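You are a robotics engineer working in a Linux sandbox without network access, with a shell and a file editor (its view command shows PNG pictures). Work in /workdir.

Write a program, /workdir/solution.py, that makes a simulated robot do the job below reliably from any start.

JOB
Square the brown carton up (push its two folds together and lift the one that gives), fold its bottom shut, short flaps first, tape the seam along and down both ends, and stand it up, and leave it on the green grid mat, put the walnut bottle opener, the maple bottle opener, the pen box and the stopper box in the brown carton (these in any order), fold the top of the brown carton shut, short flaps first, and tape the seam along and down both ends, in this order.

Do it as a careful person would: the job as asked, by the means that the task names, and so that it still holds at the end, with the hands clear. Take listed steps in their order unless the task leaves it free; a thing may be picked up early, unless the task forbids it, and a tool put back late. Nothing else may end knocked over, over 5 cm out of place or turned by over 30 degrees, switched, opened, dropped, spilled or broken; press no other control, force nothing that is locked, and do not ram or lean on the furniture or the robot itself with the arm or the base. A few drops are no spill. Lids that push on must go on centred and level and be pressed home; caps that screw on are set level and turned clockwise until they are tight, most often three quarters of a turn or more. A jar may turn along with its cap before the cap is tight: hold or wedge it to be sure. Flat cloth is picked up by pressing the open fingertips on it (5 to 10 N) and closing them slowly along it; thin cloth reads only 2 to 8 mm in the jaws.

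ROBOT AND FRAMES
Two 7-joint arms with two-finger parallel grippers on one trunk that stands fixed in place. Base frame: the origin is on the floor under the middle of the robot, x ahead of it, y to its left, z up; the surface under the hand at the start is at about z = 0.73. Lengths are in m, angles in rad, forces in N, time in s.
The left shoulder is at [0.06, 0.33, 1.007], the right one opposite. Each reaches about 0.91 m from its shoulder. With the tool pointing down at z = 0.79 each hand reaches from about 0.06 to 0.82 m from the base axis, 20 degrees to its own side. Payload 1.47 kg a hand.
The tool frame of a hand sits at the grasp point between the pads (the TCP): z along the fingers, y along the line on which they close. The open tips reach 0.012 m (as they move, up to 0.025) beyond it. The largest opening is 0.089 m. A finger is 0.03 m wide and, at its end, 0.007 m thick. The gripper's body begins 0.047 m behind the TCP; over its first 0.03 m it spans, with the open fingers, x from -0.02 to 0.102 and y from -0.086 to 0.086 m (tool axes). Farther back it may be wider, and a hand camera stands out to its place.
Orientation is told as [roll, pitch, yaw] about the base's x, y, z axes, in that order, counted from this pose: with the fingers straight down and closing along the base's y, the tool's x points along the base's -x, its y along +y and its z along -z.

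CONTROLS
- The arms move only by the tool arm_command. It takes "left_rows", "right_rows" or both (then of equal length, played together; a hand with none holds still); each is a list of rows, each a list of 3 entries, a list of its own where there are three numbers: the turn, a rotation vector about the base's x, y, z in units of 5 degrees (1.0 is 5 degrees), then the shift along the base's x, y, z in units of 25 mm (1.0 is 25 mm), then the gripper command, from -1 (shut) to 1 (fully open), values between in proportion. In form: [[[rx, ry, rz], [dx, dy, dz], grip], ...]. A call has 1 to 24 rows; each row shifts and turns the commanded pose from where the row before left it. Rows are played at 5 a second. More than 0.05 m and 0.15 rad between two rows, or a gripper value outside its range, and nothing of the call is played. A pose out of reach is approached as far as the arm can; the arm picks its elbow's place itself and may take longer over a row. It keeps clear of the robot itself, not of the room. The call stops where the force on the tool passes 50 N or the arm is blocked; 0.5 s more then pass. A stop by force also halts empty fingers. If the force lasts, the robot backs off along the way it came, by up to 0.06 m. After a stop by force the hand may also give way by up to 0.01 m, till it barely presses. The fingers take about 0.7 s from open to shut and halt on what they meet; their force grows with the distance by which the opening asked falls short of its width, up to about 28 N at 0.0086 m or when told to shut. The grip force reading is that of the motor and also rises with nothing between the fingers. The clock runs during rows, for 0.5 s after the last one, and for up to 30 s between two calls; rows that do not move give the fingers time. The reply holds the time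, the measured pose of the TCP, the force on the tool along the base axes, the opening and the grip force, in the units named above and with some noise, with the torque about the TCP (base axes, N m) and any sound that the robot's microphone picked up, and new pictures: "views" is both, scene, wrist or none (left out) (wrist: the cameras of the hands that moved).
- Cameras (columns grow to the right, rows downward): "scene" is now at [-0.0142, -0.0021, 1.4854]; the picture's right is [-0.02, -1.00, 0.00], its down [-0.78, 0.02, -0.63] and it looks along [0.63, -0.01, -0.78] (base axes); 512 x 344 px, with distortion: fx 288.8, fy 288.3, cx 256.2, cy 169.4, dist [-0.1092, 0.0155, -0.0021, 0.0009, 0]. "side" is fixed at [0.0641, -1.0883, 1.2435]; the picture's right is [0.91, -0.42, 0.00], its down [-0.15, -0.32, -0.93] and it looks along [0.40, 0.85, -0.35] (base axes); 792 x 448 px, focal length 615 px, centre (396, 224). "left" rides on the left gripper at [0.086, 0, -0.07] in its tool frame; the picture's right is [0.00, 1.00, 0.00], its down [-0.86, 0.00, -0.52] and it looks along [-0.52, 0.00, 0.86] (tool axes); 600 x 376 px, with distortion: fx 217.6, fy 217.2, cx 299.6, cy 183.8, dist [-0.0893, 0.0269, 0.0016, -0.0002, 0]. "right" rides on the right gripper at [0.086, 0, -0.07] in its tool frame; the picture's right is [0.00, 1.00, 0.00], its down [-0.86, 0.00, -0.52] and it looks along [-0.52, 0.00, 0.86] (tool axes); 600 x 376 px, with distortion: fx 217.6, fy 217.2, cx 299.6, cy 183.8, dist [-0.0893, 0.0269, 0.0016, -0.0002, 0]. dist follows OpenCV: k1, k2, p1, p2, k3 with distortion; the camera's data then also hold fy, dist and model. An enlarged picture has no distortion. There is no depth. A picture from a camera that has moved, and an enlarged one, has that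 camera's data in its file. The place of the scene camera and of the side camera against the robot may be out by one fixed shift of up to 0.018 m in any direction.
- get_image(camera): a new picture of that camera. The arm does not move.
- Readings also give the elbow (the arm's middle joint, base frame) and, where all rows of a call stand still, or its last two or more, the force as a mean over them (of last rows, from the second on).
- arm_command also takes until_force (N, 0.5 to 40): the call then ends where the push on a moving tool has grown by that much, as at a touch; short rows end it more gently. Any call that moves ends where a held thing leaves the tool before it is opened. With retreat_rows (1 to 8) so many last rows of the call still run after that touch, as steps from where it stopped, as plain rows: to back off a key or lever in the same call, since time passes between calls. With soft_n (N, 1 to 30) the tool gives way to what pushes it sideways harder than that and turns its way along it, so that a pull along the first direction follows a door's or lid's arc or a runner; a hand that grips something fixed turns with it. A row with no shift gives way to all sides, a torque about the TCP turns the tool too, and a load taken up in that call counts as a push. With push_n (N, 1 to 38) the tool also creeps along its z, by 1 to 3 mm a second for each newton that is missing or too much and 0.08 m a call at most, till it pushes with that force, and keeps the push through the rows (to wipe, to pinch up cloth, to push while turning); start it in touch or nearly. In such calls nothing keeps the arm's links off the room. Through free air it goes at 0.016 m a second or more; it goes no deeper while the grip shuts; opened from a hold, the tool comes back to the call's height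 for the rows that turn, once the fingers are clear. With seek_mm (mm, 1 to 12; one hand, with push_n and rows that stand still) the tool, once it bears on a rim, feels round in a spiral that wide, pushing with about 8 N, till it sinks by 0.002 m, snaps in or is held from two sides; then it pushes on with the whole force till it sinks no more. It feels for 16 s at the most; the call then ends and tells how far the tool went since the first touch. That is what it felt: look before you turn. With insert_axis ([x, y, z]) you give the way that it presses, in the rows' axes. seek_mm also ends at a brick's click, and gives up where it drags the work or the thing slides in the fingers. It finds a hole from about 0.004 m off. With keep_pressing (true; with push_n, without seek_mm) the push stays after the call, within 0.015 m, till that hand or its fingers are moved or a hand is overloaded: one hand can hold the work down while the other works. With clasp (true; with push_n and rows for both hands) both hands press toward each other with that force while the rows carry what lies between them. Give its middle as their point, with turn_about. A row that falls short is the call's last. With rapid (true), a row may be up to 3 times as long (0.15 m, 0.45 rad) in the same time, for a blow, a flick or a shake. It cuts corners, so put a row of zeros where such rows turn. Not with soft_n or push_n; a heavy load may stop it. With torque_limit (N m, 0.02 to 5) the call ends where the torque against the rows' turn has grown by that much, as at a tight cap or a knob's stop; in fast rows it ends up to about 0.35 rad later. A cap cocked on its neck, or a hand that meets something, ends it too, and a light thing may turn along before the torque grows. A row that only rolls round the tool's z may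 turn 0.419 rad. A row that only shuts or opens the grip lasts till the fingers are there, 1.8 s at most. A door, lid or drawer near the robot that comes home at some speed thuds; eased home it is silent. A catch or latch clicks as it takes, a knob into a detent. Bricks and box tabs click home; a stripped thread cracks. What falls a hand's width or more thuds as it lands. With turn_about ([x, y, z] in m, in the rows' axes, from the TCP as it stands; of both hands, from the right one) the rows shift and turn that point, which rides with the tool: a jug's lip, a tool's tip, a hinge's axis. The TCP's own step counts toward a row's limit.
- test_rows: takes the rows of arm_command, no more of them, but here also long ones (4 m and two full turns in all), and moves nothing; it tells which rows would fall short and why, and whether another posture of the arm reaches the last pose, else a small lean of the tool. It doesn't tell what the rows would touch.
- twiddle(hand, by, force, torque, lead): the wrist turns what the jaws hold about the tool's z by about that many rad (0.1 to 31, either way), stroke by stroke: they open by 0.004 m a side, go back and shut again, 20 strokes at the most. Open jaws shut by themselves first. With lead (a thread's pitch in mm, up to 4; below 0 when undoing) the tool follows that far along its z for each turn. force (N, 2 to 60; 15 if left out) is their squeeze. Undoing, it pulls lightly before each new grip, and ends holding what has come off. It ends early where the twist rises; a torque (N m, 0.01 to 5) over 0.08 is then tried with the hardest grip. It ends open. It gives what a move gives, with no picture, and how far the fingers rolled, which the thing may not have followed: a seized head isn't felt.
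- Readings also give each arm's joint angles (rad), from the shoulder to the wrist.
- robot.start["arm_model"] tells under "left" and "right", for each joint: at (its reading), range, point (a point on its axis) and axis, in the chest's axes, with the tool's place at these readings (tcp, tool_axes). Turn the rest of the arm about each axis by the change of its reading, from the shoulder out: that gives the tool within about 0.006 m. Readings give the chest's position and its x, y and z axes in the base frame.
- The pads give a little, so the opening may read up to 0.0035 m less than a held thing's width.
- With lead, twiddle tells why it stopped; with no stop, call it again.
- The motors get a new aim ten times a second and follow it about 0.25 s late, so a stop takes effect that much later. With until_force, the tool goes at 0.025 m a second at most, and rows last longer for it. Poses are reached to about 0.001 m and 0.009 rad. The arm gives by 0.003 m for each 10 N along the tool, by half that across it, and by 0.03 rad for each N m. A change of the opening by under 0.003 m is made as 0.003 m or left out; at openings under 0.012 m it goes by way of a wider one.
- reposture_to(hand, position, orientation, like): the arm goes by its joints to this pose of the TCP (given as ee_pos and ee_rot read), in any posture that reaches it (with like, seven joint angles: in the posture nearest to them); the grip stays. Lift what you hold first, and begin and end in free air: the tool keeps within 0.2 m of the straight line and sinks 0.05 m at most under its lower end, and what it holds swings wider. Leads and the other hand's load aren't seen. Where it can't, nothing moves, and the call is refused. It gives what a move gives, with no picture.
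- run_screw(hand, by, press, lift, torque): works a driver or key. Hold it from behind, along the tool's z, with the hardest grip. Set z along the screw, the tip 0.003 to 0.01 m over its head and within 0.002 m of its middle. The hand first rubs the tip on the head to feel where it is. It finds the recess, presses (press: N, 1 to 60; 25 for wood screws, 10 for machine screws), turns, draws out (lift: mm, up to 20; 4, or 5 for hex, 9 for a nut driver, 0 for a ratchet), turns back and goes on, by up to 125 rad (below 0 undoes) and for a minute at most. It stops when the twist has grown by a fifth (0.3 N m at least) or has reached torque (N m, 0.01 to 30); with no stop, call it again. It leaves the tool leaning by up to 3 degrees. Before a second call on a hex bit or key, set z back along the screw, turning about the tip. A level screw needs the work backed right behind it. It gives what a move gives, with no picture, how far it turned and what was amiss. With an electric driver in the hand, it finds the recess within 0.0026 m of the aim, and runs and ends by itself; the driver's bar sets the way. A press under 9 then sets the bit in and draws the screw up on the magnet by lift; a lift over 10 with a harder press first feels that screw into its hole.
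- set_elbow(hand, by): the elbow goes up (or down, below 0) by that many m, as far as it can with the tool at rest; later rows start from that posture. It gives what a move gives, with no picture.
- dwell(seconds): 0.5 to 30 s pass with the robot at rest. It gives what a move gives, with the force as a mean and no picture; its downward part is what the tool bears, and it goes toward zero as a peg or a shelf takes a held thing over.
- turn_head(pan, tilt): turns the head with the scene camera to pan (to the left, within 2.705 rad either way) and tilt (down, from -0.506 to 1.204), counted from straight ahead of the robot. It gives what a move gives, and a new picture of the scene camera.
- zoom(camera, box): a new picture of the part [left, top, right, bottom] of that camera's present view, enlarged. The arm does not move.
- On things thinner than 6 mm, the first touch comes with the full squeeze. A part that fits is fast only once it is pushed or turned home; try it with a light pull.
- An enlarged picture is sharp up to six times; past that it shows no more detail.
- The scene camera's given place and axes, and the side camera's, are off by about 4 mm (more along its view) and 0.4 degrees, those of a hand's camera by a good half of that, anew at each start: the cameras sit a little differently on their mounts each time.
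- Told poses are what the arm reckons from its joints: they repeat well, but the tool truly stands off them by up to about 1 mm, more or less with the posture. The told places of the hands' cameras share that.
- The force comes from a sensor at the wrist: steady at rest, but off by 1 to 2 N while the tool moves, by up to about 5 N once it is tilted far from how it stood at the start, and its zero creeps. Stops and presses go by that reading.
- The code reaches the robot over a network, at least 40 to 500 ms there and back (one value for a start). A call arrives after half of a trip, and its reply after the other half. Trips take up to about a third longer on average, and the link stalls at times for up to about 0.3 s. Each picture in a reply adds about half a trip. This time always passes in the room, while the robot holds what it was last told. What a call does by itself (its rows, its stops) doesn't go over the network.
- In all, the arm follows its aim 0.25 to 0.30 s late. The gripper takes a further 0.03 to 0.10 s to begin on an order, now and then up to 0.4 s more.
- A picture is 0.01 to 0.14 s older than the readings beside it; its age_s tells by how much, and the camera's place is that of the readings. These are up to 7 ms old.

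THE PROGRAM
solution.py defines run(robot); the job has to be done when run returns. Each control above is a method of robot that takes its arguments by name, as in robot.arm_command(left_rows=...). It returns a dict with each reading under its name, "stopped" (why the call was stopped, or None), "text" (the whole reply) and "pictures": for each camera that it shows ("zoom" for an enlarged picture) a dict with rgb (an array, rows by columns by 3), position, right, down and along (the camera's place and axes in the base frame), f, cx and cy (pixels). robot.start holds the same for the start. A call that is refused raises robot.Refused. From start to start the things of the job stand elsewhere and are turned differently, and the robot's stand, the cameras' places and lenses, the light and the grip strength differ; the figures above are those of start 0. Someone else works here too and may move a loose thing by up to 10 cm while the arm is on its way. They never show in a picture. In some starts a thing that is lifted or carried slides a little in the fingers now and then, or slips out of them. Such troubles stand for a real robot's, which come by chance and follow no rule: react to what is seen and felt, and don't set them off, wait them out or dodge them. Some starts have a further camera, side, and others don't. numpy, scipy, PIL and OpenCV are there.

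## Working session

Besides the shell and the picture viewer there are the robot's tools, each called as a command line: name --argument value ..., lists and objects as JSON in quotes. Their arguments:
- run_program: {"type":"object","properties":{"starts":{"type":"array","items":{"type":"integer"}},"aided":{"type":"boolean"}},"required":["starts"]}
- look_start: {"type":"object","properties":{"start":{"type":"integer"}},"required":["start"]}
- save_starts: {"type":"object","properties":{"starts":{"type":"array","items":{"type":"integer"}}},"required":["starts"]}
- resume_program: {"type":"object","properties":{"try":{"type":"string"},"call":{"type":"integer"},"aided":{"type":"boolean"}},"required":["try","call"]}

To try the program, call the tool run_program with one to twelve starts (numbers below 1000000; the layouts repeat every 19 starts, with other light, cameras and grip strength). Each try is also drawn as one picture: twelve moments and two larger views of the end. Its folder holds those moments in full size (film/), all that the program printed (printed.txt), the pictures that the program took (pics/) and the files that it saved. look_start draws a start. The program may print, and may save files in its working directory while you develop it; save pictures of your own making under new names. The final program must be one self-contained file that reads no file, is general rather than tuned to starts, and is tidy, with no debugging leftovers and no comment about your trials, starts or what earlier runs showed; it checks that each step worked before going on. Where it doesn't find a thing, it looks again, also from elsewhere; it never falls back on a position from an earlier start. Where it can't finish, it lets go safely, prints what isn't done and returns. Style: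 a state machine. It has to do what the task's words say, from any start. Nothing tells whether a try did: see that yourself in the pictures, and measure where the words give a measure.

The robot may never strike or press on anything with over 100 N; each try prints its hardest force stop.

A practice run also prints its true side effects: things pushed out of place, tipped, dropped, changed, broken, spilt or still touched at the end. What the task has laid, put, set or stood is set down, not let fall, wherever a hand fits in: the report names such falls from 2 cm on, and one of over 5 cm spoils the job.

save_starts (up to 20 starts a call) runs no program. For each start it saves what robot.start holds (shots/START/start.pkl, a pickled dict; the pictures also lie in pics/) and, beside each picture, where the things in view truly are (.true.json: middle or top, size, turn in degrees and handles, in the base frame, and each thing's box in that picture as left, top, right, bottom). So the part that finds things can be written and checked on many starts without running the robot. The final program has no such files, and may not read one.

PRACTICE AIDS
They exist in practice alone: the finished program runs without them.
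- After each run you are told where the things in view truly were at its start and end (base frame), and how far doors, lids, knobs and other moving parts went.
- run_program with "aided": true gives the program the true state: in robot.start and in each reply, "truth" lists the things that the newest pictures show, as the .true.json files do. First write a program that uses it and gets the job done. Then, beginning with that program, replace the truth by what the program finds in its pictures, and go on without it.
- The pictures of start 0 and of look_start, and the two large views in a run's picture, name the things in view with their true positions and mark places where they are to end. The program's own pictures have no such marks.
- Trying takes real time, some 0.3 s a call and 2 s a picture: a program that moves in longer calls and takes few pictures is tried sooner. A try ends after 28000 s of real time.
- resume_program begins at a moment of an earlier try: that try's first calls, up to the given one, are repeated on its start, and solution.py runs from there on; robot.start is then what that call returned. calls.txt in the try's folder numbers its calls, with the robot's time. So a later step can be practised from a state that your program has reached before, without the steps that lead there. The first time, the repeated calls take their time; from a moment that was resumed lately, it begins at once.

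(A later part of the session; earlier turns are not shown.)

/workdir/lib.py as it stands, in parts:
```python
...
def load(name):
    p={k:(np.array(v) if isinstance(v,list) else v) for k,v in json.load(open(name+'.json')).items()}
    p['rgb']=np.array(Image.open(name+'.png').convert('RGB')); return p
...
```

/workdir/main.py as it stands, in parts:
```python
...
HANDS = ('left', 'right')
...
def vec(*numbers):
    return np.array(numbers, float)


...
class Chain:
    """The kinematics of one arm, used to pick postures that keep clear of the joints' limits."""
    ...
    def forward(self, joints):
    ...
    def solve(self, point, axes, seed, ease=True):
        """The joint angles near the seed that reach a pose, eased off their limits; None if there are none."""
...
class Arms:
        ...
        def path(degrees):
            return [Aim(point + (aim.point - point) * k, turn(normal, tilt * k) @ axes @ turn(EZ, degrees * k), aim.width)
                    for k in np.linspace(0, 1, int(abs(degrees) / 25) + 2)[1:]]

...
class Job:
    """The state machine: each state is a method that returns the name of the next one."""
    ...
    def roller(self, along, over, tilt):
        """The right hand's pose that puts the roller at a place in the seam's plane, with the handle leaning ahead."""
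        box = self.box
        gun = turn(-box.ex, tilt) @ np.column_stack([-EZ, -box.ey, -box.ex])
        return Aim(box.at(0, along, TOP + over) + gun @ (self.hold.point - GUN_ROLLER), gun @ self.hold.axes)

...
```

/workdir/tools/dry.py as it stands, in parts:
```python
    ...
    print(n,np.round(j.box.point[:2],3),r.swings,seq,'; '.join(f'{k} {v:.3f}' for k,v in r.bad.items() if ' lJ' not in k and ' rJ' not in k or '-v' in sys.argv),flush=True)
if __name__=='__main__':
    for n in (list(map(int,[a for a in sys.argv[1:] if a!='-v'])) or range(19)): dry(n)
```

```bash
cd /workdir; for s in 72 59 45 29; do echo "--- $s"; D=runs/067_start$s W=230 tools/lg square | sed -n 1,22p | grep -E "through|square:"| sed -n 4,12p; done; D=runs/067_start59 W=260 tools/lg | sed -n '/^34[0-9] /,$p' | head -50
```

```text
--- 72
22 square:1056 t35 L[0.588 -0.004 0.755] F[0.1 0.1 0.1] w50 R[0.589 -0.415 0.756] F[-0.1 0.1 0.2] w50 
23 square:1057 t36 L[0.589 -0.006 0.755] F[-0.1 0.5 0.1] w50 
24 square:1058 t39 R[0.589 -0.405 0.756] F[0.2 -0.7 -0.4] w50  c[0.588, -0.131, 0.732] y-90.0 t0 stopped in row 13 (right hand): the force on the tool changed by as much as was asked; the
25 square:1060 t40 l3N R[0.589 -0.403 0.756] F[-0.3 -3.8 -0.3] w50  c[0.589, -0.129, 0.732] y-90.0 t0
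26 square:1086 t45 L[0.591 -0.018 0.836] F[-0.3 5.8 0.6] w50 R[0.589 -0.385 0.826] F[-0.1 -4.9 0.5] w50 lw51 c[0.589, -0.136, 0.773] y-90.0 t22
27 square:1089 t47 L[0.575 -0.047 0.883] F[0.7 5.7 2.3] w50 R[0.574 -0.39 0.824] F[1.2 -4.5 0.3] w50 lw65 c[0.575, -0.153, 0.797] y-90.0 t36
28 square:1089 t50 L[0.559 -0.074 0.91] F[0.9 4.9 3.0] w50 R[0.557 -0.368 0.858] F[1.8 -3.3 0.9] w50 lw92 c[0.559, -0.17, 0.811] y-89.0 t46
29 square:1089 t53 L[0.558 -0.096 0.927] F[0.7 2.9 1.8] w50 R[0.557 -0.329 0.884] F[0.5 -2.4 1.5] w50 lw118 c[0.558, -0.181, 0.819] y-90.0 t53
30 square:1089 t55 L[0.558 -0.066 0.9] F[0.5 3.9 2.5] w50 R[0.556 -0.329 0.884] F[0.0 -1.6 0.9] w50 lw108 c[0.558, -0.167, 0.807] y-90.0 t43
--- 59
31 square:1056 t53 L[0.613 -0.063 0.755] F[0.8 0.3 0.3] w50 R[0.632 -0.474 0.757] F[0.2 0.0 0.3] w50 
32 square:1057 t54 L[0.614 -0.066 0.756] F[0.6 0.3 0.4] w50 
33 square:1058 t58 R[0.631 -0.462 0.757] F[-0.2 -1.1 0.2] w50  c[0.618, -0.188, 0.732] y-87.0 t0 stopped in row 16 (right hand): the force on the tool changed by as much as was asked; the
34 square:1060 t59 l4N R[0.632 -0.46 0.757] F[-0.1 -4.0 -0.2] w50  c[0.618, -0.186, 0.732] y-87.0 t0
35 square:1086 t64 L[0.615 -0.077 0.837] F[0.4 5.1 0.5] w50 R[0.63 -0.442 0.827] F[0.6 -5.1 0.7] w50 lw52 c[0.618, -0.194, 0.773] y-87.0 t22
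36 square:1089 t67 L[0.589 -0.115 0.884] F[1.2 5.3 2.2] w50 R[0.595 -0.457 0.825] F[0.8 -4.5 0.6] w50 lw65 c[0.59, -0.22, 0.797] y-88.0 t37
37 square:1089 t70 L[0.562 -0.151 0.911] F[1.5 5.4 3.7] w50 R[0.559 -0.445 0.858] F[1.2 -4.2 1.2] w50 lw91 c[0.561, -0.246, 0.811] y-89.0 t46
38 square:1089 t72 L[0.561 -0.172 0.928] F[1.5 3.7 2.9] w50 R[0.559 -0.406 0.885] F[0.4 -2.6 1.4] w50 lw118 c[0.56, -0.257, 0.819] y-89.0 t53
39 square:1089 t74 L[0.561 -0.143 0.9] F[1.1 4.3 3.3] w50 R[0.558 -0.405 0.885] F[-0.3 -1.8 1.0] w50 lw108 c[0.56, -0.243, 0.806] y-90.0 t43
--- 45
31 square:1056 t56 L[0.626 0.049 0.755] F[-0.5 0.0 0.1] w50 R[0.739 -0.347 0.755] F[-0.2 0.0 0.3] w50 
32 square:1057 t57 L[0.626 0.046 0.755] F[-0.2 0.0 0.1] w50 
33 square:1058 t60 R[0.736 -0.336 0.756] F[0.2 -0.9 0.2] w50  c[0.659, -0.073, 0.732] y-74.0 t0 stopped in row 15 (right hand): the force on the tool changed by as much as was asked; the
34 square:1060 t61 l4N R[0.736 -0.335 0.755] F[1.1 -3.7 -0.3] w50  c[0.659, -0.071, 0.732] y-74.0 t0
35 square:1086 t66 L[0.631 0.035 0.837] F[-1.4 4.5 0.0] w50 R[0.73 -0.316 0.826] F[1.6 -4.8 0.8] w50 lw52 c[0.661, -0.078, 0.773] y-74.0 t22
36 square:1089 t69 L[0.605 -0.0 0.884] F[-0.1 5.3 1.8] w50 R[0.65 -0.34 0.823] F[1.8 -4.5 0.5] w50 lw66 c[0.618, -0.106, 0.797] y-82.0 t37
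37 square:1089 t72 L[0.574 -0.04 0.911] F[1.6 4.7 2.4] w50 R[0.571 -0.333 0.856] F[1.2 -3.0 0.8] w50 lw92 c[0.575, -0.135, 0.812] y-88.0 t46
38 square:1089 t74 L[0.572 -0.061 0.928] F[0.9 2.9 1.7] w50 R[0.57 -0.294 0.884] F[0.3 -2.2 0.9] w50 lw118 c[0.573, -0.146, 0.82] y-88.0 t53
39 square:1089 t76 L[0.572 -0.032 0.9] F[1.2 3.0 1.3] w50 R[0.57 -0.294 0.884] F[-0.1 -1.5 1.0] w50 lw109 c[0.573, -0.133, 0.807] y-89.0 t43
--- 29
31 square:1056 t50 L[0.482 0.131 0.755] F[-0.1 -0.3 0.0] w50 R[0.463 -0.28 0.755] F[0.1 0.0 0.1] w50 
32 square:1057 t51 L[0.482 0.128 0.755] F[0.0 -0.1 -0.1] w50 
33 square:1058 t55 R[0.463 -0.27 0.756] F[-0.4 -1.0 0.1] w50  c[0.475, 0.005, 0.732] y-93.0 t0 stopped in row 14 (right hand): the force on the tool changed by as much as was asked; the
34 square:1060 t56 l4N R[0.463 -0.268 0.755] F[0.1 -5.3 0.8] w50  c[0.476, 0.007, 0.732] y-93.0 t0
35 square:1086 t60 L[0.483 0.117 0.837] F[0.1 6.2 0.7] w50 R[0.463 -0.249 0.825] F[-0.6 -7.0 1.4] w50 lw51 c[0.475, 0.0, 0.773] y-93.0 t22
36 square:1089 t63 L[0.531 0.064 0.884] F[-1.6 7.1 3.3] w51 R[0.52 -0.28 0.822] F[-1.4 -5.5 1.0] w50 lw65 c[0.526, -0.042, 0.797] y-92.0 t37
37 square:1089 t66 L[0.579 0.012 0.91] F[-2.3 6.0 4.8] w51 R[0.577 -0.283 0.856] F[-1.8 -3.9 1.6] w50 lw91 c[0.576, -0.083, 0.811] y-91.0 t46
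38 square:1089 t69 L[0.579 -0.01 0.928] F[-1.5 3.6 3.2] w51 R[0.578 -0.244 0.884] F[-0.6 -2.9 1.1] w50 lw118 c[0.576, -0.095, 0.819] y-91.0 t53
39 square:1089 t70 L[0.58 0.019 0.9] F[-0.8 3.4 2.5] w51 R[0.578 -0.243 0.884] F[0.2 -2.1 1.3] w50 lw108 c[0.577, -0.081, 0.806] y-90.0 t43
340 seam:1362 t808 R[0.571 -0.122 1.03] F[-1.2 -0.4 3.7] w22  heard: rip, rip, rip
341 seam:1362 t812 R[0.548 -0.02 0.999] F[-1.1 0.3 3.1] w22  heard: rip, rip
342 seam:1362 t816 R[0.528 0.07 0.953] F[-1.1 -0.3 0.4] w22  heard: rip, rip
343 seam:1363 t817 R[0.528 0.07 0.952] F[-1.1 0.5 1.8] w22 
== last_end
344 last_end:1372 t822 L[0.595 -0.194 0.862] F[0.5 -1.1 0.0] w45 bb90 bt90 fb90 ft90 lb89? lt89 lw89? rb89? rt89 c[0.662, -0.174, 0.78] y-77.0 t90
345 last_end:1373 t824 L[0.595 -0.194 0.857] F[0.3 -1.1 -0.2] w45 
346 last_end:1373 t825 L[0.595 -0.195 0.857] F[-0.4 -0.2 3.9] w45 
347 last_end:1373 t826 L[0.595 -0.195 0.856] F[-2.0 1.4 7.8] w46 
348 last_end:1373 t828 L[0.595 -0.195 0.856] F[-2.8 1.2 12.2] w46 
== down_end
349 down_end:1379 t833 l13N R[0.522 0.1 0.92] F[-1.8 1.2 -3.5] w22 rol 125.3 -12.4 69 true 123.7 -12.2 x-0.7 
350 down_end:1381 t834 l12N R[0.522 0.098 0.92] F[-2.4 4.4 -2.8] w22 rol 124.9 -14.1 69 true 123.9 -14.6 x-0.7 bb90 bt90 fb90 ft90 lb89? lt89 lw89? rb89? rt89 c[0.662, -0.174, 0.78] y-78.0 t90 heard: rip
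351 down_end:1383 t836 l12N R[0.522 0.098 0.892] F[-2.1 3.9 -3.0] w22 rol 124.6 -42.0 69 true 124.0 -42.7 x-2.1  heard: rip
352 down_end:1386 t839 l12N R[0.532 0.054 0.944] F[-1.9 2.1 -3.5] w22 rol 123.9 -41.1 49 true 125.1 -43.9 x-2.3 bb90 bt90 fb90 ft90 lb89? lt89 lw89? rb89? rt89 c[0.663, -0.175, 0.78] y-78.0 t90
353 down_end:1386 t840 l12N R[0.538 0.03 0.963] F[-1.7 2.6 -3.8] w22 rol 125.1 -40.8 40 true 126.4 -42.8 x-0.8  heard: snap
== leave_seam
354 leave_seam:1397 t842 l12N R[0.527 0.078 0.976] F[-1.3 0.1 -3.0] w22  right hand out of reach, approached as far as the arm can: row 5 (row 5: the arm would meet the other arm; short by 0.014 m and 0.087 rad)
!! leave_seam: the right hand fell short by 0.032 m
== leave_seam
356 leave_seam:1397 t844 l12N R[0.527 0.078 0.976] F[-1.2 0.3 -3.2] w22  right hand out of reach, approached as far as the arm can: row 1 (row 1: the arm would meet the other arm; short by 0.013 m and 0.0 rad)
!! leave_seam: the right hand fell short by 0.054 m
== leave_seam
358 leave_seam:1397 t845 l12N R[0.527 0.078 0.976] F[-1.2 0.0 -3.1] w22  right hand out of reach, approached as far as the arm can: row 1 (row 1: the arm would meet the other arm; short by 0.013 m and 0.0 rad)
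!! leave_seam: the right hand fell short by 0.054 m
== leave_seam
360 leave_seam:1397 t846 l12N R[0.527 0.078 0.976] F[-1.2 -0.1 -3.3] w22  right hand out of reach, approached as far as the arm can: row 1 (row 1: the arm would meet the other arm; short by 0.013 m and 0.0 rad)
!! leave_seam: the right hand fell short by 0.054 m
== leave_seam
362 leave_seam:1397 t848 l12N R[0.527 0.078 0.976] F[-1.2 0.1 -3.4] w22 bb90 bt90 fb90 ft90 lb89? lt90 lw89? rb89? rt90 c[0.663, -0.175, 0.78] y-78.0 t90 right hand out of reach, approached as far as the arm can: row 1 (row 1: the arm would meet the other arm;
!! leave_seam: the right hand fell short by 0.054 m
== leave_seam
364 leave_seam:1397 t849 l12N R[0.527 0.078 0.976] F[-1.0 -0.1 -3.3] w22  right hand out of reach, approached as far as the arm can: row 1 (row 1: the arm would meet the other arm; short by 0.013 m and 0.0 rad)
!! leave_seam: the right hand fell short by 0.054 m
== leave_seam
366 leave_seam:1397 t850 l12N R[0.527 0.078 0.976] F[-1.1 0.0 -3.4] w22  right hand out of reach, approached as far as the arm can: row 1 (row 1: the arm would meet the other arm; short by 0.013 m and 0.0 rad)
!! leave_seam: the right hand fell short by 0.054 m
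== leave_seam
== give_up
368 reposture_to REFUSED it found no way there; nothing moved
369 reposture_to REFUSED it found no way there; nothing moved
370 reposture_to REFUSED it found no way there; nothing moved
371 back_off:881 t856 R[0.527 0.078 0.894] F[-1.5 0.2 -0.9] w22 !J6=-1.44  [tape at [540, 26, 871] y-78 t89] stopped in row 19 (right hand): the force on the tool changed by as much as was asked; the
372 back_off:882 t858 L[0.595 -0.195 0.856] F[0.5 -1.1 0.0] w65 R[0.527 0.078 0.894] F[-1.5 0.1 -0.8] w42 !J6=-1.43 bb90 bt90 fb90 ft90 lb89? lt89 lw89? rb89? rt89 c[0.663, -0.175, 0.78] y-78.0 t90 [tape at [538, 29, 867] y-78 t90]
373 back_off:886 t862 L[0.585 -0.188 1.039] F[0.4 -1.4 0.1] w65 R[0.487 0.069 1.04] F[-1.5 1.8 2.9] w42  [tape at [532, -16, 891] y-57 t90]
374 back_off:887 t865 L[0.361 0.519 1.12] F[0.3 -0.8 0.1] w65 q[-0.4 -0.4 -0.1 2.0 -0.0 1.6 -0.5] e[-0.0 0.31 1.3] r4N bb90 bt90 fb90? ft90 lb89 lt89 lw89 rb89? rt89 c[0.663, -0.175, 0.78] y-77.0 t90
375 back_off:887 t868 R[0.677 -0.143 1.132] F[-0.9 0.5 0.6] w42 q[0.6 0.0 -0.3 2.0 0.4 0.1 -0.9] e[0.12 -0.31 1.3]  [tape at [546, -18, 892] y-73 t90]
376 back_off:887 t871 R[0.36 -0.56 1.12] F[-0.1 0.0 0.0] w42 q[0.0 -0.4 -0.5 1.9 -0.2 1.6 -0.5] e[-0.01 -0.36 1.3] 
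!! Not done: fold and tape its top; leave the tape gun in its place
```

```bash
cd /workdir && D=runs/067_start59 W=260 tools/lg | awk '/^19[4-9] |^2[01][0-9] |^22[0-9] /{p=1} /^23[0-9] /{p=0} p' | head -60
```

```text
194 stow:1619 t466 L[0.566 0.137 0.98] F[0.1 -0.2 1.1] w52 
== pick
195 pick:1540 t470 L[0.649 0.017 0.971] F[0.8 -0.9 -0.1] w52 q[0.4 0.5 0.2 1.4 -0.4 1.0 1.3] e[0.23 0.25 1.24] 
196 pick:1541 t472 L[0.678 -0.001 0.881] F[0.5 -0.3 0.0] w66 
   see stopper box left 1 q0.60 [] err [1.  0.2] 0.5 sh90
198 pick:1547 t474 L[0.694 0.002 0.823] F[0.9 -0.5 0.1] w66 
199 pick:1548 t478 L[0.711 0.003 0.765] F[1.0 -0.8 0.5] w66 
200 pick:1549 t480 L[0.711 0.003 0.765] F[1.1 -0.7 0.4] w45 
201 pick:1553 t483 L[0.647 0.017 0.97] F[0.8 -0.6 -1.3] w45  [sto in [-13, -1, 13]]
== fetch
202 fetch:1583 t487 L[0.566 0.165 0.974] F[0.3 0.4 -0.1] w45 q[-0.1 0.2 0.4 1.9 0.2 1.1 -1.5] e[0.16 0.32 1.29] 
203 fetch:1584 t489 L[0.602 0.126 0.807] F[0.1 -0.1 -0.1] w45 
204 set_down:1569 t490 L[0.602 0.126 0.807] F[0.1 0.0 -0.3] w45 
205 set_down:1570 t494 L[0.603 0.126 0.767] F[0.2 0.4 0.6] w45  stopped in row 15 (left hand): the force on the tool changed by as much as was asked; the 
206 set_down:1575 t496 L[0.603 0.126 0.767] F[0.2 0.3 0.9] w54  [sto at [603, 134, 749] y-92 t0]
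207 fetch:1586 t498 L[0.565 0.166 0.973] F[0.1 0.1 0.6] w54 
== pick
208 pick:1540 t500 L[0.565 0.134 0.981] F[0.8 0.0 -0.1] w54 q[0.0 0.2 0.4 1.7 -0.1 1.2 -1.2] e[0.18 0.31 1.28] 
209 pick:1541 t501 L[0.602 0.119 0.892] F[0.7 0.2 -0.4] w66 
   see stopper box left 1 q0.85 [] err [ 2.5 -0.7] -0.9 sh90
211 pick:1547 t503 L[0.604 0.119 0.833] F[0.3 0.3 0.6] w66 
212 pick:1548 t506 L[0.604 0.118 0.772] F[0.3 0.0 0.4] w66  [sto at [615, 210, 749] y-93 t0]
213 pick:1549 t508 L[0.604 0.118 0.772] F[0.7 -0.1 0.3] w0 
!! pick: the left hand did not get hold of the stopper box
== review_goods
215 back_off:882 t511 L[0.604 0.118 0.772] F[0.6 0.0 0.2] w20 
216 back_off:886 t514 L[0.605 0.119 1.04] F[1.0 -0.2 0.2] w20 
217 back_off:887 t517 L[0.361 0.52 1.12] F[0.3 -0.2 0.1] w20 q[-0.4 -0.4 -0.1 2.0 -0.0 1.6 -0.5] e[-0.0 0.31 1.3] 
   see stopper box scene 1 q0.99 [] err [2.  0.3] 0.6 sh90
== review_carton
219 back_off:882 t520 L[0.36 0.52 1.12] F[0.6 0.0 -0.1] w40 R[0.36 -0.56 1.12] F[0.1 0.3 0.0] w80 
220 back_off:887 t521 L[0.36 0.52 1.12] F[0.5 -0.1 -0.3] w40 q[-0.4 -0.4 -0.1 2.0 -0.0 1.6 -0.5] e[-0.0 0.31 1.3] 
221 back_off:887 t522 R[0.36 -0.56 1.12] F[0.1 0.2 0.1] w80 q[0.0 -0.4 -0.5 1.9 -0.2 1.6 -0.5] e[-0.01 -0.36 1.3] 
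   see standing carton scene 1 q0.96 [90, -1, -1, -1, 1] err [ 0.7 -0.5] -0.2 sh90
== pick
223 pick:1540 t526 L[0.577 0.206 0.981] F[0.6 0.0 0.0] w40 q[-0.1 0.2 0.3 1.8 -0.1 1.2 -1.3] e[0.17 0.32 1.28] 
224 pick:1541 t529 L[0.616 0.196 0.893] F[0.9 -0.4 0.2] w66 
   see stopper box left 1 q0.85 [] err [ 2.5 -1. ] 0.3 sh90
226 pick:1547 t531 L[0.618 0.195 0.833] F[0.6 0.1 -0.1] w66 
227 pick:1548 t534 L[0.617 0.195 0.773] F[0.3 -0.1 0.1] w66 
228 pick:1549 t536 L[0.617 0.195 0.773] F[0.6 0.5 -0.3] w43 
229 pick:1553 t539 L[0.577 0.203 0.982] F[0.6 0.1 -1.1] w43  [sto in [-15, 0, 24]]
== stow
```

```bash
cd /workdir && D=runs/067_start59 W=250 tools/lg | sed -n '/^12[0-9] /,/^14[3-9] /p' | head -40; ls runs/067_start59 | head -100 | tr '\n' ' '
```

```text
120 first_end:1352 t282 l16N R[0.58 -0.231 1.116] F[-0.9 -0.6 3.1] w22 rol -39.2 11.9 10 true -38.9 10.4 x-8.4  heard: rip, rip
== seam
121 seam:1359 t284 L[0.557 -0.115 0.941] F[-0.5 -0.2 1.6] w39  stopped in row 5 (left hand): the held thing left the tool; the commanded pose is now the 
122 seam:1359 t285 L[0.557 -0.116 0.943] F[-0.4 -0.3 1.5] w39 
123 seam:1360 t289 L[0.55 0.331 1.2] F[0.4 -0.1 0.6] w45 
124 seam:1362 t293 R[0.553 -0.125 1.104] F[-0.8 -0.5 3.7] w22 bb90 fb90 lb90 lw89 rb90 c[0.502, -0.211, 0.854] y-76.0 t90 heard: rip, rip, rip
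125 seam:1362 t297 R[0.529 -0.024 1.074] F[-1.1 -0.7 1.8] w22  heard: rip, rip
126 seam:1362 t301 R[0.507 0.067 1.027] F[-0.9 0.2 2.4] w22  heard: rip, rip, rip
== last_end
127 last_end:1372 t306 L[0.582 -0.196 0.935] F[0.3 -0.4 0.2] w45 bb90 fb90 lb89 lw89 rb89 c[0.502, -0.211, 0.854] y-76.0 t90
128 last_end:1373 t307 L[0.582 -0.196 0.931] F[0.7 -0.4 0.7] w45 
129 last_end:1373 t309 L[0.582 -0.196 0.931] F[-0.3 0.7 4.6] w45 
130 last_end:1373 t310 L[0.582 -0.196 0.93] F[-1.5 1.8 8.5] w45 bb90 fb90 lb90 lw89 rb90 c[0.502, -0.211, 0.854] y-76.0 t90
131 last_end:1373 t311 L[0.582 -0.196 0.93] F[-2.1 2.6 11.6] w46 bb90 fb90 lb90 lw89 rb90 c[0.503, -0.21, 0.854] y-76.0 t90
== down_end
132 down_end:1379 t317 l12N R[0.499 0.096 0.994] F[-1.5 1.2 -2.9] w22 !J6=-1.45 rol 125.4 -10.5 70 true 124.0 -11.0 x-11.1 
133 down_end:1381 t318 l12N R[0.5 0.094 0.994] F[-1.7 3.3 -3.6] w22 !J6=-1.45 rol 123.9 -11.3 69 true 123.1 -12.2 x-11.6 bb90 fb90 lb90 lw89 rb90 c[0.503, -0.211, 0.854] y-76.0 t90 heard: rip
134 down_end:1381 t319 l11N R[0.499 0.093 0.994] F[-2.0 4.8 -3.0] w22 !J6=-1.45 rol 123.3 -12.0 69 true 122.1 -12.2 x-11.8 bb90 fb90 lb90 lw89 rb90 c[0.503, -0.212, 0.854] y-76.0 t90
135 down_end:1383 t322 l11N R[0.499 0.093 0.963] F[-2.2 5.0 -2.8] w22 !J6=-1.49 rol 123.0 -42.8 69 true 122.0 -43.4 x-9.3 bb90 fb90 lb89 lw89 rb89 c[0.503, -0.212, 0.854] y-76.0 t90 heard: rip
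136 down_end:1386 t324 l11N R[0.51 0.049 1.016] F[-2.1 2.2 -3.3] w22 !J6=-1.43 rol 122.1 -41.8 50 true 123.1 -44.2 x-11.4 bb90 fb90 lb89 lw89 rb89 c[0.503, -0.213, 0.854] y-76.0 t90
137 down_end:1386 t326 l11N R[0.516 0.024 1.034] F[-1.5 2.7 -4.0] w22 rol 123.1 -42.1 40 true 123.8 -44.5 x-11.6  heard: snap
== leave_seam
138 leave_seam:1397 t328 l11N R[0.499 0.1 1.062] F[-1.5 0.0 -3.3] w22 
139 leave_seam:1399 t329 L[0.582 -0.196 0.949] F[0.1 -0.6 0.2] w45 r4N bb90 fb90 lb89 lw89 rb89 c[0.502, -0.212, 0.854] y-76.0 t90
140 leave_seam:1400 t334 L[0.5 0.33 1.2] F[0.5 -0.3 0.1] w45 r4N 
141 leave_seam:1402 t340 R[0.641 -0.582 1.045] F[-1.0 0.2 -2.9] w22 
142 leave_seam:1402 t342 R[0.612 -0.634 0.954] F[-0.2 0.2 -2.4] w22 
== put_gun
143 put_gun:1409 t345 R[0.62 -0.703 0.98] F[-0.6 0.0 -3.3] w22 q[-0.5 0.4 -0.2 1.6 0.2 0.7 1.9] e[0.2 -0.41 1.26] 
calls.txt film film.png log.txt m000_survey.pkl m011_find_things.pkl m016_make_room.pkl m025_make_room.pkl m026_square.pkl m045_upend.pkl m054_overfold.pkl m063_short_flaps.pkl m072_long_flaps.pkl m080_shut.pkl m085_take_gun.pkl m093_lift_gun.pkl m098_first_end.pkl m120_seam.pkl m126_last_end.pkl m131_down_end.pkl m137_leave_seam.pkl m142_put_gun.pkl m152_check_tape.pkl m160_turn_over.pkl m176_pick.pkl m183_stow.pkl m194_pick.pkl m201_fetch.pkl m207_pick.pkl m214_review_goods.pkl m218_review_carton.pkl m222_pick.pkl m229_stow.pkl m241_pick.pkl m250_stow.pkl m261_pick.pkl m268_stow.pkl m280_short_flaps.pkl m289_long_flaps.pkl m297_shut.pkl m302_take_gun.pkl m310_lift_gun.pkl m315_first_end.pkl m337_seam.pkl m343_last_end.pkl m348_down_end.pkl m353_leave_seam.pkl m355_leave_seam.pkl m357_leave_seam.pkl m359_leave_seam.pkl m361_leave_seam.pkl m363_leave_seam.pkl m365_leave_seam.pkl m367_give_up.pkl m367_leave_seam.pkl m376_stop.pkl p093_gun.pkl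 p098_gun.pkl p100_gun.pkl p156_tape.pkl p159_tape.pkl p193_inside.pkl p240_inside.pkl p260_inside.pkl p278_inside.pkl p310_gun.pkl p315_gun.pkl p317_gun.pkl pics printed.txt s213_pick.json s213_pick.png s354_leave_seam.json s354_leave_seam.png s356_leave_seam.json s356_leave_seam.png s358_leave_seam.json s358_leave_seam.png s360_leave_seam.json s360_leave_seam.png s362_leave_seam.json s362_leave_seam.png s364_leave_seam.json s364_leave_seam.png s366_leave_seam.json s366_leave_seam.png solution.py v012_maple.pkl v013_stopper.pkl v014_walnut.pkl v015_pen.pkl v016_tape.pkl v017_lying.pkl v026_lying.pkl v029_lying.pkl v046_lying.pkl v055_standing.pkl v064_standing.pkl v081_standing.pkl v089_tape.pkl 
```

View /workdir/runs/067_start59/film.png

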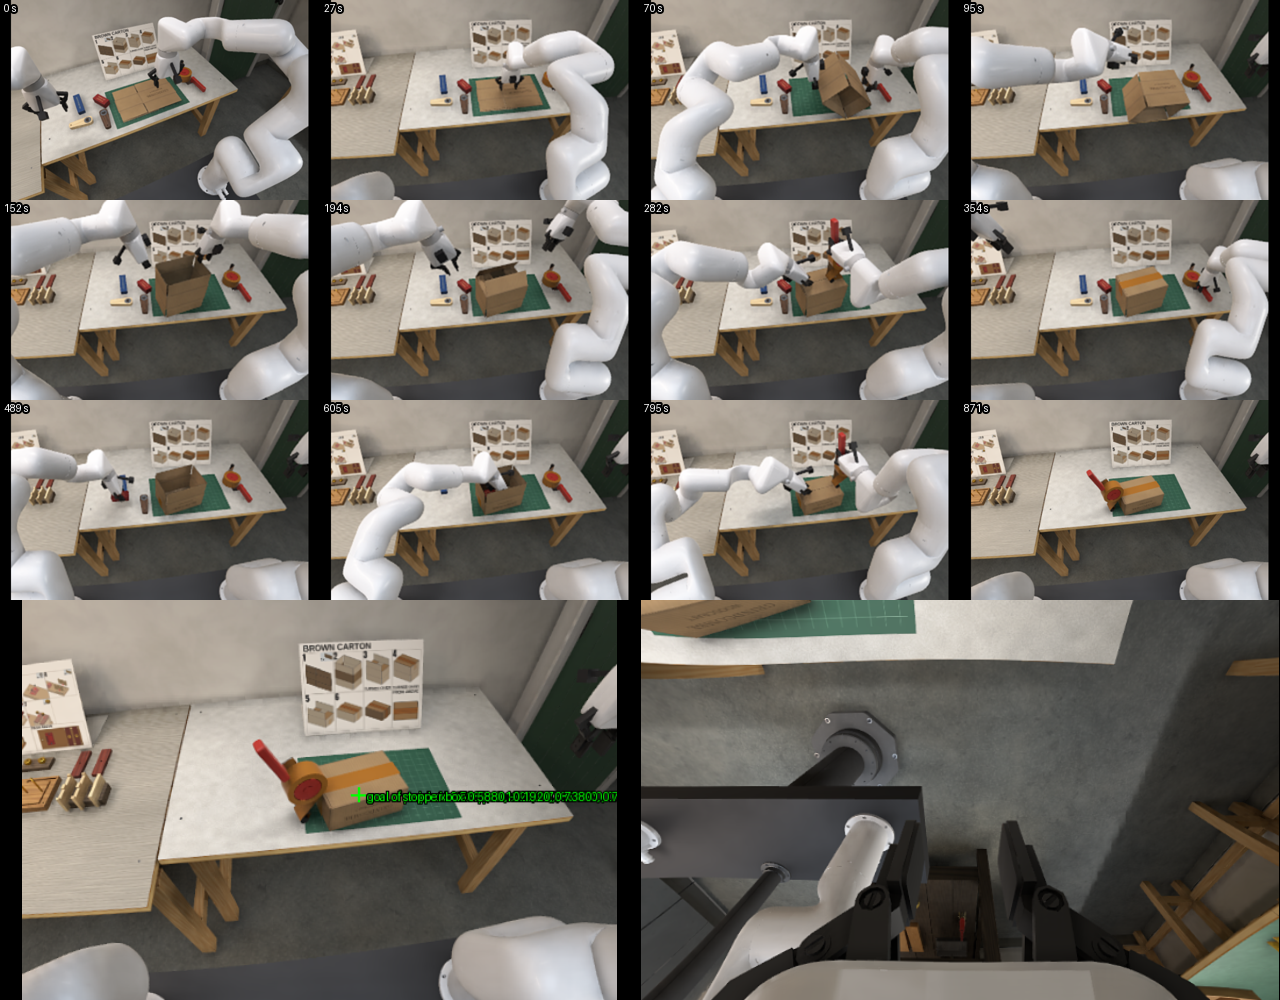

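```bash
cd /workdir && cat > tmp/x1.py <<'E'
import sys,pickle,glob; sys.path.insert(0,'/workdir')
from dev import *
def segd(a,b,c,d):
    P=np.linspace(a,b,25); Q=np.linspace(c,d,25); D=np.linalg.norm(P[:,None]-Q,axis=2); i,j=np.unravel_index(D.argmin(),D.shape); return D.min(),P[i],Q[j]
for f in sys.argv[1:]:
    m=pickle.load(open(f,'rb')); st=m['start']; r=m['reading']
    ch={h:Chain(st['arm_model'][h],np.array(st['chest position']),np.array(st['chest axes'])) for h in HANDS}
    P={}
    for h in HANDS:
        q=np.array(r[h+'_joint angles']); tcp,R,_,pts=ch[h].forward(q); P[h]=list(pts)+[tcp]
    best=sorted(((segd(P['left'][i],P['left'][i+1],P['right'][j],P['right'][j+1]),i,j) for i in range(2,7) for j in range(2,7)),key=lambda t:t[0][0])[:2]
    print(f,np.round(r['left_joint angles'],1),np.round(r['right_joint angles'],1))
    for (d,a,b),i,j in best: print('   ',round(d,3),'L',i,np.round(a,2),'R',j,np.round(b,2))
    if '-' in f or 1: print('    Lpts',np.round(P['left'][3:],2).tolist(),'Rpts',np.round(P['right'][3:],2).tolist())
E
python3 tmp/x1.py runs/067_start59/m{131_down_end,137_leave_seam,348_down_end,353_leave_seam,355_leave_seam}.pkl runs/067_start{45,72,29}/m*_leave_seam.pkl
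```

```text
runs/067_start59/m131_down_end.pkl [ 0.6  0.8  0.3  1.1 -0.4  1.   0.4] [ 0.7  0.6  0.4  2.1  0.9 -1.4 -1.7]
    0.126 L 3 [0.38 0.03 1.16] R 6 [0.37 0.04 1.03]
    0.127 L 3 [0.37 0.04 1.16] R 5 [0.36 0.04 1.03]
    Lpts [[0.25, 0.17, 1.17], [0.48, -0.1, 1.15], [0.48, -0.1, 1.15], [0.54, -0.17, 1.07], [0.58, -0.2, 0.93]] Rpts [[0.2, -0.18, 1.22], [0.26, 0.05, 0.96], [0.26, 0.05, 0.96], [0.36, 0.04, 1.03], [0.51, 0.07, 1.03]]
runs/067_start59/m137_leave_seam.pkl [ 0.6  0.8  0.4  1.1 -0.4  1.   0.4] [ 0.5  0.5  0.5  2.2  0.8 -1.4 -1.2]
    0.115 L 3 [ 0.41 -0.01  1.15] R 6 [ 0.4  -0.    1.04]
    0.119 L 3 [0.4  0.   1.15] R 5 [ 0.37 -0.01  1.04]
    Lpts [[0.25, 0.17, 1.17], [0.48, -0.1, 1.14], [0.48, -0.1, 1.14], [0.54, -0.17, 1.07], [0.58, -0.2, 0.93]] Rpts [[0.21, -0.21, 1.24], [0.27, 0.0, 0.97], [0.27, 0.0, 0.97], [0.37, -0.01, 1.04], [0.52, 0.02, 1.03]]
runs/067_start59/m348_down_end.pkl [ 0.3  1.1  0.9  1.1 -1.   1.1  0.6] [ 1.   0.8  0.   2.   0.8 -1.4 -1.4]
    0.137 L 3 [0.42 0.03 1.09] R 6 [0.42 0.05 0.95]
    0.142 L 3 [0.41 0.04 1.09] R 5 [0.38 0.04 0.95]
    Lpts [[0.31, 0.2, 1.11], [0.51, -0.09, 1.07], [0.51, -0.09, 1.07], [0.56, -0.17, 1.0], [0.59, -0.2, 0.86]] Rpts [[0.19, -0.13, 1.18], [0.28, 0.04, 0.88], [0.28, 0.04, 0.88], [0.38, 0.04, 0.95], [0.53, 0.07, 0.95]]
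runs/067_start59/m353_leave_seam.pkl [ 0.3  1.1  0.9  1.1 -1.   1.1  0.6] [ 0.8  0.7  0.1  2.2  0.7 -1.4 -0.9]
    0.121 L 3 [ 0.45 -0.    1.08] R 6 [0.45 0.01 0.96]
    0.131 L 3 [0.44 0.01 1.09] R 5 [ 0.39 -0.    0.96]
    Lpts [[0.31, 0.2, 1.11], [0.51, -0.09, 1.07], [0.51, -0.09, 1.07], [0.56, -0.17, 1.0], [0.6, -0.2, 0.86]] Rpts [[0.21, -0.16, 1.2], [0.29, -0.01, 0.89], [0.29, -0.01, 0.89], [0.39, -0.0, 0.96], [0.54, 0.03, 0.96]]
runs/067_start59/m355_leave_seam.pkl [ 0.3  1.1  0.9  1.1 -1.   1.1  0.6] [ 0.9  0.7  0.1  2.   0.8 -1.3 -1.2]
    0.113 L 3 [0.42 0.05 1.09] R 6 [0.41 0.05 0.98]
    0.117 L 3 [0.41 0.06 1.09] R 5 [0.38 0.05 0.98]
    Lpts [[0.31, 0.2, 1.11], [0.51, -0.09, 1.07], [0.51, -0.09, 1.07], [0.56, -0.17, 1.0], [0.6, -0.2, 0.86]] Rpts [[0.19, -0.14, 1.19], [0.28, 0.05, 0.91], [0.28, 0.05, 0.91], [0.38, 0.05, 0.98], [0.53, 0.08, 0.98]]
runs/067_start45/m138_leave_seam.pkl [ 0.5  0.7  0.4  1.3 -0.4  0.9  0.4] [ 0.7  0.6  0.3  2.1  0.8 -1.3 -1.2]
    0.125 L 3 [0.41 0.02 1.16] R 6 [0.41 0.04 1.04]
    0.129 L 3 [0.4  0.03 1.16] R 5 [0.38 0.03 1.04]
    Lpts [[0.25, 0.2, 1.2], [0.48, -0.06, 1.14], [0.48, -0.06, 1.14], [0.55, -0.13, 1.07], [0.58, -0.16, 0.93]] Rpts [[0.2, -0.18, 1.23], [0.27, 0.04, 0.97], [0.27, 0.04, 0.97], [0.38, 0.03, 1.04], [0.52, 0.07, 1.04]]
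runs/067_start45/m326_leave_seam.pkl [ 0.2  1.   0.9  1.3 -0.9  0.9  0.6] [ 0.9  0.8  0.1  2.   0.8 -1.3 -1. ]
    0.131 L 3 [0.46 0.03 1.09] R 6 [0.45 0.05 0.96]
    0.144 L 3 [0.44 0.05 1.1 ] R 5 [0.39 0.04 0.96]
    Lpts [[0.31, 0.24, 1.14], [0.51, -0.04, 1.07], [0.51, -0.04, 1.07], [0.56, -0.13, 1.0], [0.6, -0.15, 0.86]] Rpts [[0.2, -0.13, 1.18], [0.29, 0.04, 0.89], [0.29, 0.04, 0.89], [0.39, 0.04, 0.96], [0.54, 0.07, 0.96]]
runs/067_start72/m128_leave_seam.pkl [ 0.6  0.6  0.3  1.4 -0.3  0.8  0.4] [ 0.6  0.6  0.5  2.1  0.8 -1.5 -1.3]
    0.134 L 3 [0.4  0.01 1.16] R 6 [0.39 0.05 1.03]
    0.139 L 3 [0.38 0.03 1.17] R 5 [0.35 0.04 1.03]
    Lpts [[0.23, 0.21, 1.22], [0.45, -0.05, 1.14], [0.45, -0.05, 1.14], [0.52, -0.13, 1.07], [0.56, -0.15, 0.93]] Rpts [[0.21, -0.19, 1.22], [0.24, 0.05, 0.97], [0.24, 0.05, 0.97], [0.35, 0.04, 1.03], [0.49, 0.07, 1.03]]
runs/067_start72/m325_leave_seam.pkl [ 0.2  0.9  0.9  1.5 -0.9  0.9  0.8] [ 0.9  0.7  0.2  2.1  0.8 -1.5 -1. ]
    0.137 L 3 [0.43 0.02 1.09] R 6 [0.42 0.06 0.96]
    0.155 L 4 [ 0.47 -0.04  1.07] R 6 [0.44 0.06 0.96]
    Lpts [[0.3, 0.25, 1.17], [0.47, -0.04, 1.07], [0.47, -0.04, 1.07], [0.51, -0.13, 1.0], [0.55, -0.15, 0.86]] Rpts [[0.2, -0.14, 1.19], [0.24, 0.04, 0.89], [0.24, 0.04, 0.89], [0.34, 0.04, 0.96], [0.49, 0.07, 0.96]]
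runs/067_start29/m134_leave_seam.pkl [ 0.5  0.4  0.3  1.7 -0.3  0.7  0.4] [ 0.8  0.7  0.5  2.   0.9 -1.5 -1.3]
    0.14 L 3 [0.38 0.04 1.17] R 6 [0.37 0.1  1.04]
    0.146 L 3 [0.36 0.06 1.18] R 5 [0.32 0.08 1.04]
    Lpts [[0.2, 0.23, 1.25], [0.43, -0.01, 1.14], [0.43, -0.01, 1.14], [0.5, -0.08, 1.07], [0.54, -0.1, 0.93]] Rpts [[0.2, -0.16, 1.21], [0.22, 0.1, 0.98], [0.22, 0.1, 0.98], [0.32, 0.08, 1.04], [0.47, 0.12, 1.04]]
runs/067_start29/m317_leave_seam.pkl [ 0.3  0.5  0.5  1.8 -0.5  0.6  0.6] [ 1.   0.8  0.2  1.9  0.9 -1.5 -1.2]
    0.15 L 3 [0.41 0.03 1.09] R 6 [0.39 0.11 0.96]
    0.156 L 4 [0.43 0.   1.07] R 6 [0.4  0.11 0.96]
    Lpts [[0.23, 0.24, 1.23], [0.43, 0.0, 1.07], [0.43, 0.0, 1.07], [0.49, -0.08, 1.0], [0.52, -0.1, 0.86]] Rpts [[0.18, -0.11, 1.17], [0.22, 0.1, 0.9], [0.22, 0.1, 0.9], [0.32, 0.09, 0.96], [0.46, 0.12, 0.96]]
```

```bash
cd /workdir && cat > tmp/x2.py <<'E'
import sys,pickle,glob; sys.path.insert(0,'/workdir')
from dev import *
def segd(a,b,c,d):
    P=np.linspace(a,b,30); Q=np.linspace(c,d,30); D=np.linalg.norm(P[:,None]-Q,axis=2); i,j=np.unravel_index(D.argmin(),D.shape); return D.min(),P[i],Q[j]
def links(ch,q):
    tcp,R,J,pts=ch.forward(q); ax=J[3:].T/0.3
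    w=pts[5]; a=ax[4]*np.sign(ax[4]@(w-pts[3]))
    return dict(fore=(w-0.3425*a,w),elb=(pts[3],w-0.3425*a),upper=(pts[1],pts[3]),l6=(w,pts[6]),hand=(pts[6],tcp-0.06*R[:,2]),cam=(tcp+R@vec(0.086,0,-0.07),tcp+R@vec(0.05,0,-0.1)))
def report(ch,ql,qr,tag=''):
    L,Rr=links(ch['left'],ql),links(ch['right'],qr)
    b=sorted(((segd(*L[i],*Rr[j])[0],i,j) for i in L for j in Rr))[:4]
    print(tag,' '.join(f'{i}-{j} {d:.3f}' for d,i,j in b))
def load(f):
    m=pickle.load(open(f,'rb')); st=m['start']; r=m['reading']
    ch={h:Chain(st['arm_model'][h],np.array(st['chest position']),np.array(st['chest axes'])) for h in HANDS}
    J=Job.__new__(Job); J.__dict__.update(m['job'])
    return ch,J,np.array(r['left_joint angles']),np.array(r['right_joint angles'])
if __name__=='__main__':
  for f in sys.argv[1:]:
    ch,J,ql,qr=load(f); report(ch,ql,qr,f)
    for key in ((0.15,-0.039,41),(0.15,-0.01,50),(0.15,0.03,60),(0.125,-0.043,27)):
        a=J.roller(*key); q=ch['right'].solve(a.point,a.axes,qr,ease=False)
        if q is not None: report(ch,ql,q,'     '+str(key))
    print(np.round(links(ch['left'],ql)['fore'],2))
E
python3 tmp/x2.py runs/067_start59/m{137_leave_seam,353_leave_seam,355_leave_seam}.pkl runs/067_start{45,72}/m*_leave_seam.pkl runs/057_start59/m*_leave_seam.pkl
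```

```text
runs/067_start59/m137_leave_seam.pkl fore-cam 0.104 fore-hand 0.136 fore-l6 0.145 l6-hand 0.155
     (0.15, -0.039, 41) fore-cam 0.116 fore-hand 0.143 fore-l6 0.147 fore-fore 0.169
     (0.15, -0.01, 50) fore-cam 0.126 fore-hand 0.140 fore-l6 0.143 fore-fore 0.164
     (0.15, 0.03, 60) fore-cam 0.132 fore-hand 0.134 fore-l6 0.135 fore-fore 0.158
     (0.125, -0.043, 27) fore-cam 0.057 fore-hand 0.107 l6-cam 0.107 l6-hand 0.114
[[ 0.28  0.17  1.24]
 [ 0.48 -0.1   1.14]]
runs/067_start59/m353_leave_seam.pkl fore-cam 0.087 fore-hand 0.134 l6-hand 0.152 fore-l6 0.153
     (0.15, -0.039, 41) fore-cam 0.097 fore-hand 0.142 fore-l6 0.159 l6-hand 0.174
     (0.15, -0.01, 50) fore-cam 0.107 fore-hand 0.139 fore-l6 0.154 elb-cam 0.169
     (0.15, 0.03, 60) fore-cam 0.115 fore-hand 0.131 fore-l6 0.144 elb-cam 0.151
     (0.125, -0.043, 27) fore-cam 0.045 l6-cam 0.106 fore-hand 0.108 l6-hand 0.114
[[ 0.36  0.21  1.16]
 [ 0.51 -0.09  1.07]]
runs/067_start59/m355_leave_seam.pkl fore-cam 0.102 fore-hand 0.134 fore-l6 0.148 elb-cam 0.170
     (0.15, -0.039, 41) fore-cam 0.097 fore-hand 0.142 fore-l6 0.159 l6-hand 0.174
     (0.15, -0.01, 50) fore-cam 0.107 fore-hand 0.139 fore-l6 0.154 elb-cam 0.169
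     (0.15, 0.03, 60) fore-cam 0.115 fore-hand 0.131 fore-l6 0.144 elb-cam 0.151
     (0.125, -0.043, 27) fore-cam 0.045 l6-cam 0.106 fore-hand 0.108 l6-hand 0.114
[[ 0.36  0.21  1.16]
 [ 0.51 -0.09  1.07]]
runs/067_start45/m138_leave_seam.pkl fore-cam 0.115 fore-hand 0.142 fore-l6 0.151 l6-hand 0.154
     (0.15, -0.039, 41) fore-cam 0.132 fore-hand 0.155 fore-l6 0.160 l6-hand 0.177
     (0.15, -0.01, 50) fore-cam 0.145 fore-hand 0.155 fore-l6 0.158 fore-fore 0.178
     (0.15, 0.03, 60) fore-hand 0.150 fore-l6 0.152 fore-cam 0.152 fore-fore 0.174
     (0.125, -0.043, 27) fore-cam 0.068 l6-cam 0.107 fore-hand 0.112 l6-hand 0.116
[[ 0.28  0.19  1.27]
 [ 0.48 -0.06  1.14]]
runs/067_start45/m326_leave_seam.pkl fore-cam 0.103 fore-hand 0.143 l6-hand 0.155 fore-l6 0.164
     (0.15, -0.039, 41) fore-cam 0.115 fore-hand 0.152 fore-l6 0.170 l6-hand 0.175
     (0.15, -0.01, 50) fore-cam 0.128 fore-hand 0.152 fore-l6 0.167 elb-cam 0.185
     (0.15, 0.03, 60) fore-cam 0.139 fore-hand 0.147 fore-l6 0.160 elb-cam 0.170
     (0.125, -0.043, 27) fore-cam 0.055 l6-cam 0.108 fore-hand 0.111 l6-hand 0.115
[[ 0.36  0.24  1.2 ]
 [ 0.51 -0.04  1.07]]
runs/067_start72/m128_leave_seam.pkl fore-cam 0.125 fore-hand 0.149 l6-hand 0.157 fore-l6 0.160
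     (0.15, -0.039, 41) fore-cam 0.139 fore-hand 0.159 fore-l6 0.166 fore-fore 0.169
     (0.15, -0.01, 50) fore-cam 0.153 fore-hand 0.161 fore-l6 0.165 fore-fore 0.166
     (0.15, 0.03, 60) fore-hand 0.159 fore-l6 0.161 fore-cam 0.162 fore-fore 0.164
     (0.125, -0.043, 27) fore-cam 0.070 l6-cam 0.107 fore-hand 0.113 l6-hand 0.115
[[ 0.26  0.19  1.29]
 [ 0.45 -0.05  1.14]]
runs/067_start72/m325_leave_seam.pkl fore-cam 0.113 fore-hand 0.148 l6-hand 0.156 l6-cam 0.168
     (0.15, -0.039, 41) fore-cam 0.125 fore-hand 0.159 l6-hand 0.177 fore-l6 0.185
     (0.15, -0.01, 50) fore-cam 0.139 fore-hand 0.161 elb-cam 0.184 upper-cam 0.184
     (0.15, 0.03, 60) fore-cam 0.151 fore-hand 0.158 elb-cam 0.167 upper-cam 0.167
     (0.125, -0.043, 27) fore-cam 0.063 l6-cam 0.110 fore-hand 0.115 l6-hand 0.117
[[ 0.35  0.24  1.22]
 [ 0.47 -0.04  1.07]]
runs/057_start59/m137_leave_seam.pkl fore-cam 0.107 fore-hand 0.140 fore-l6 0.147 l6-hand 0.158
     (0.15, -0.039, 41) fore-cam 0.114 fore-hand 0.141 fore-l6 0.144 l6-hand 0.176
     (0.15, -0.01, 50) fore-cam 0.124 fore-hand 0.137 fore-l6 0.139 fore-fore 0.174
     (0.15, 0.03, 60) fore-cam 0.129 fore-hand 0.130 fore-l6 0.130 elb-fore 0.159
     (0.125, -0.043, 27) fore-cam 0.058 l6-cam 0.106 fore-hand 0.106 l6-hand 0.114
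[[ 0.29  0.16  1.23]
 [ 0.48 -0.1   1.14]]
runs/057_start59/m329_leave_seam.pkl fore-cam 0.134 fore-hand 0.167 fore-l6 0.180 l6-hand 0.189
     (0.15, -0.039, 41) fore-cam 0.101 fore-hand 0.143 fore-l6 0.158 l6-hand 0.175
     (0.15, -0.01, 50) fore-cam 0.112 fore-hand 0.140 fore-l6 0.153 elb-cam 0.173
     (0.15, 0.03, 60) fore-cam 0.120 fore-hand 0.133 fore-l6 0.143 elb-cam 0.156
     (0.125, -0.043, 27) fore-cam 0.046 l6-cam 0.106 fore-hand 0.107 l6-hand 0.114
[[ 0.36  0.21  1.17]
 [ 0.5  -0.09  1.07]]
```

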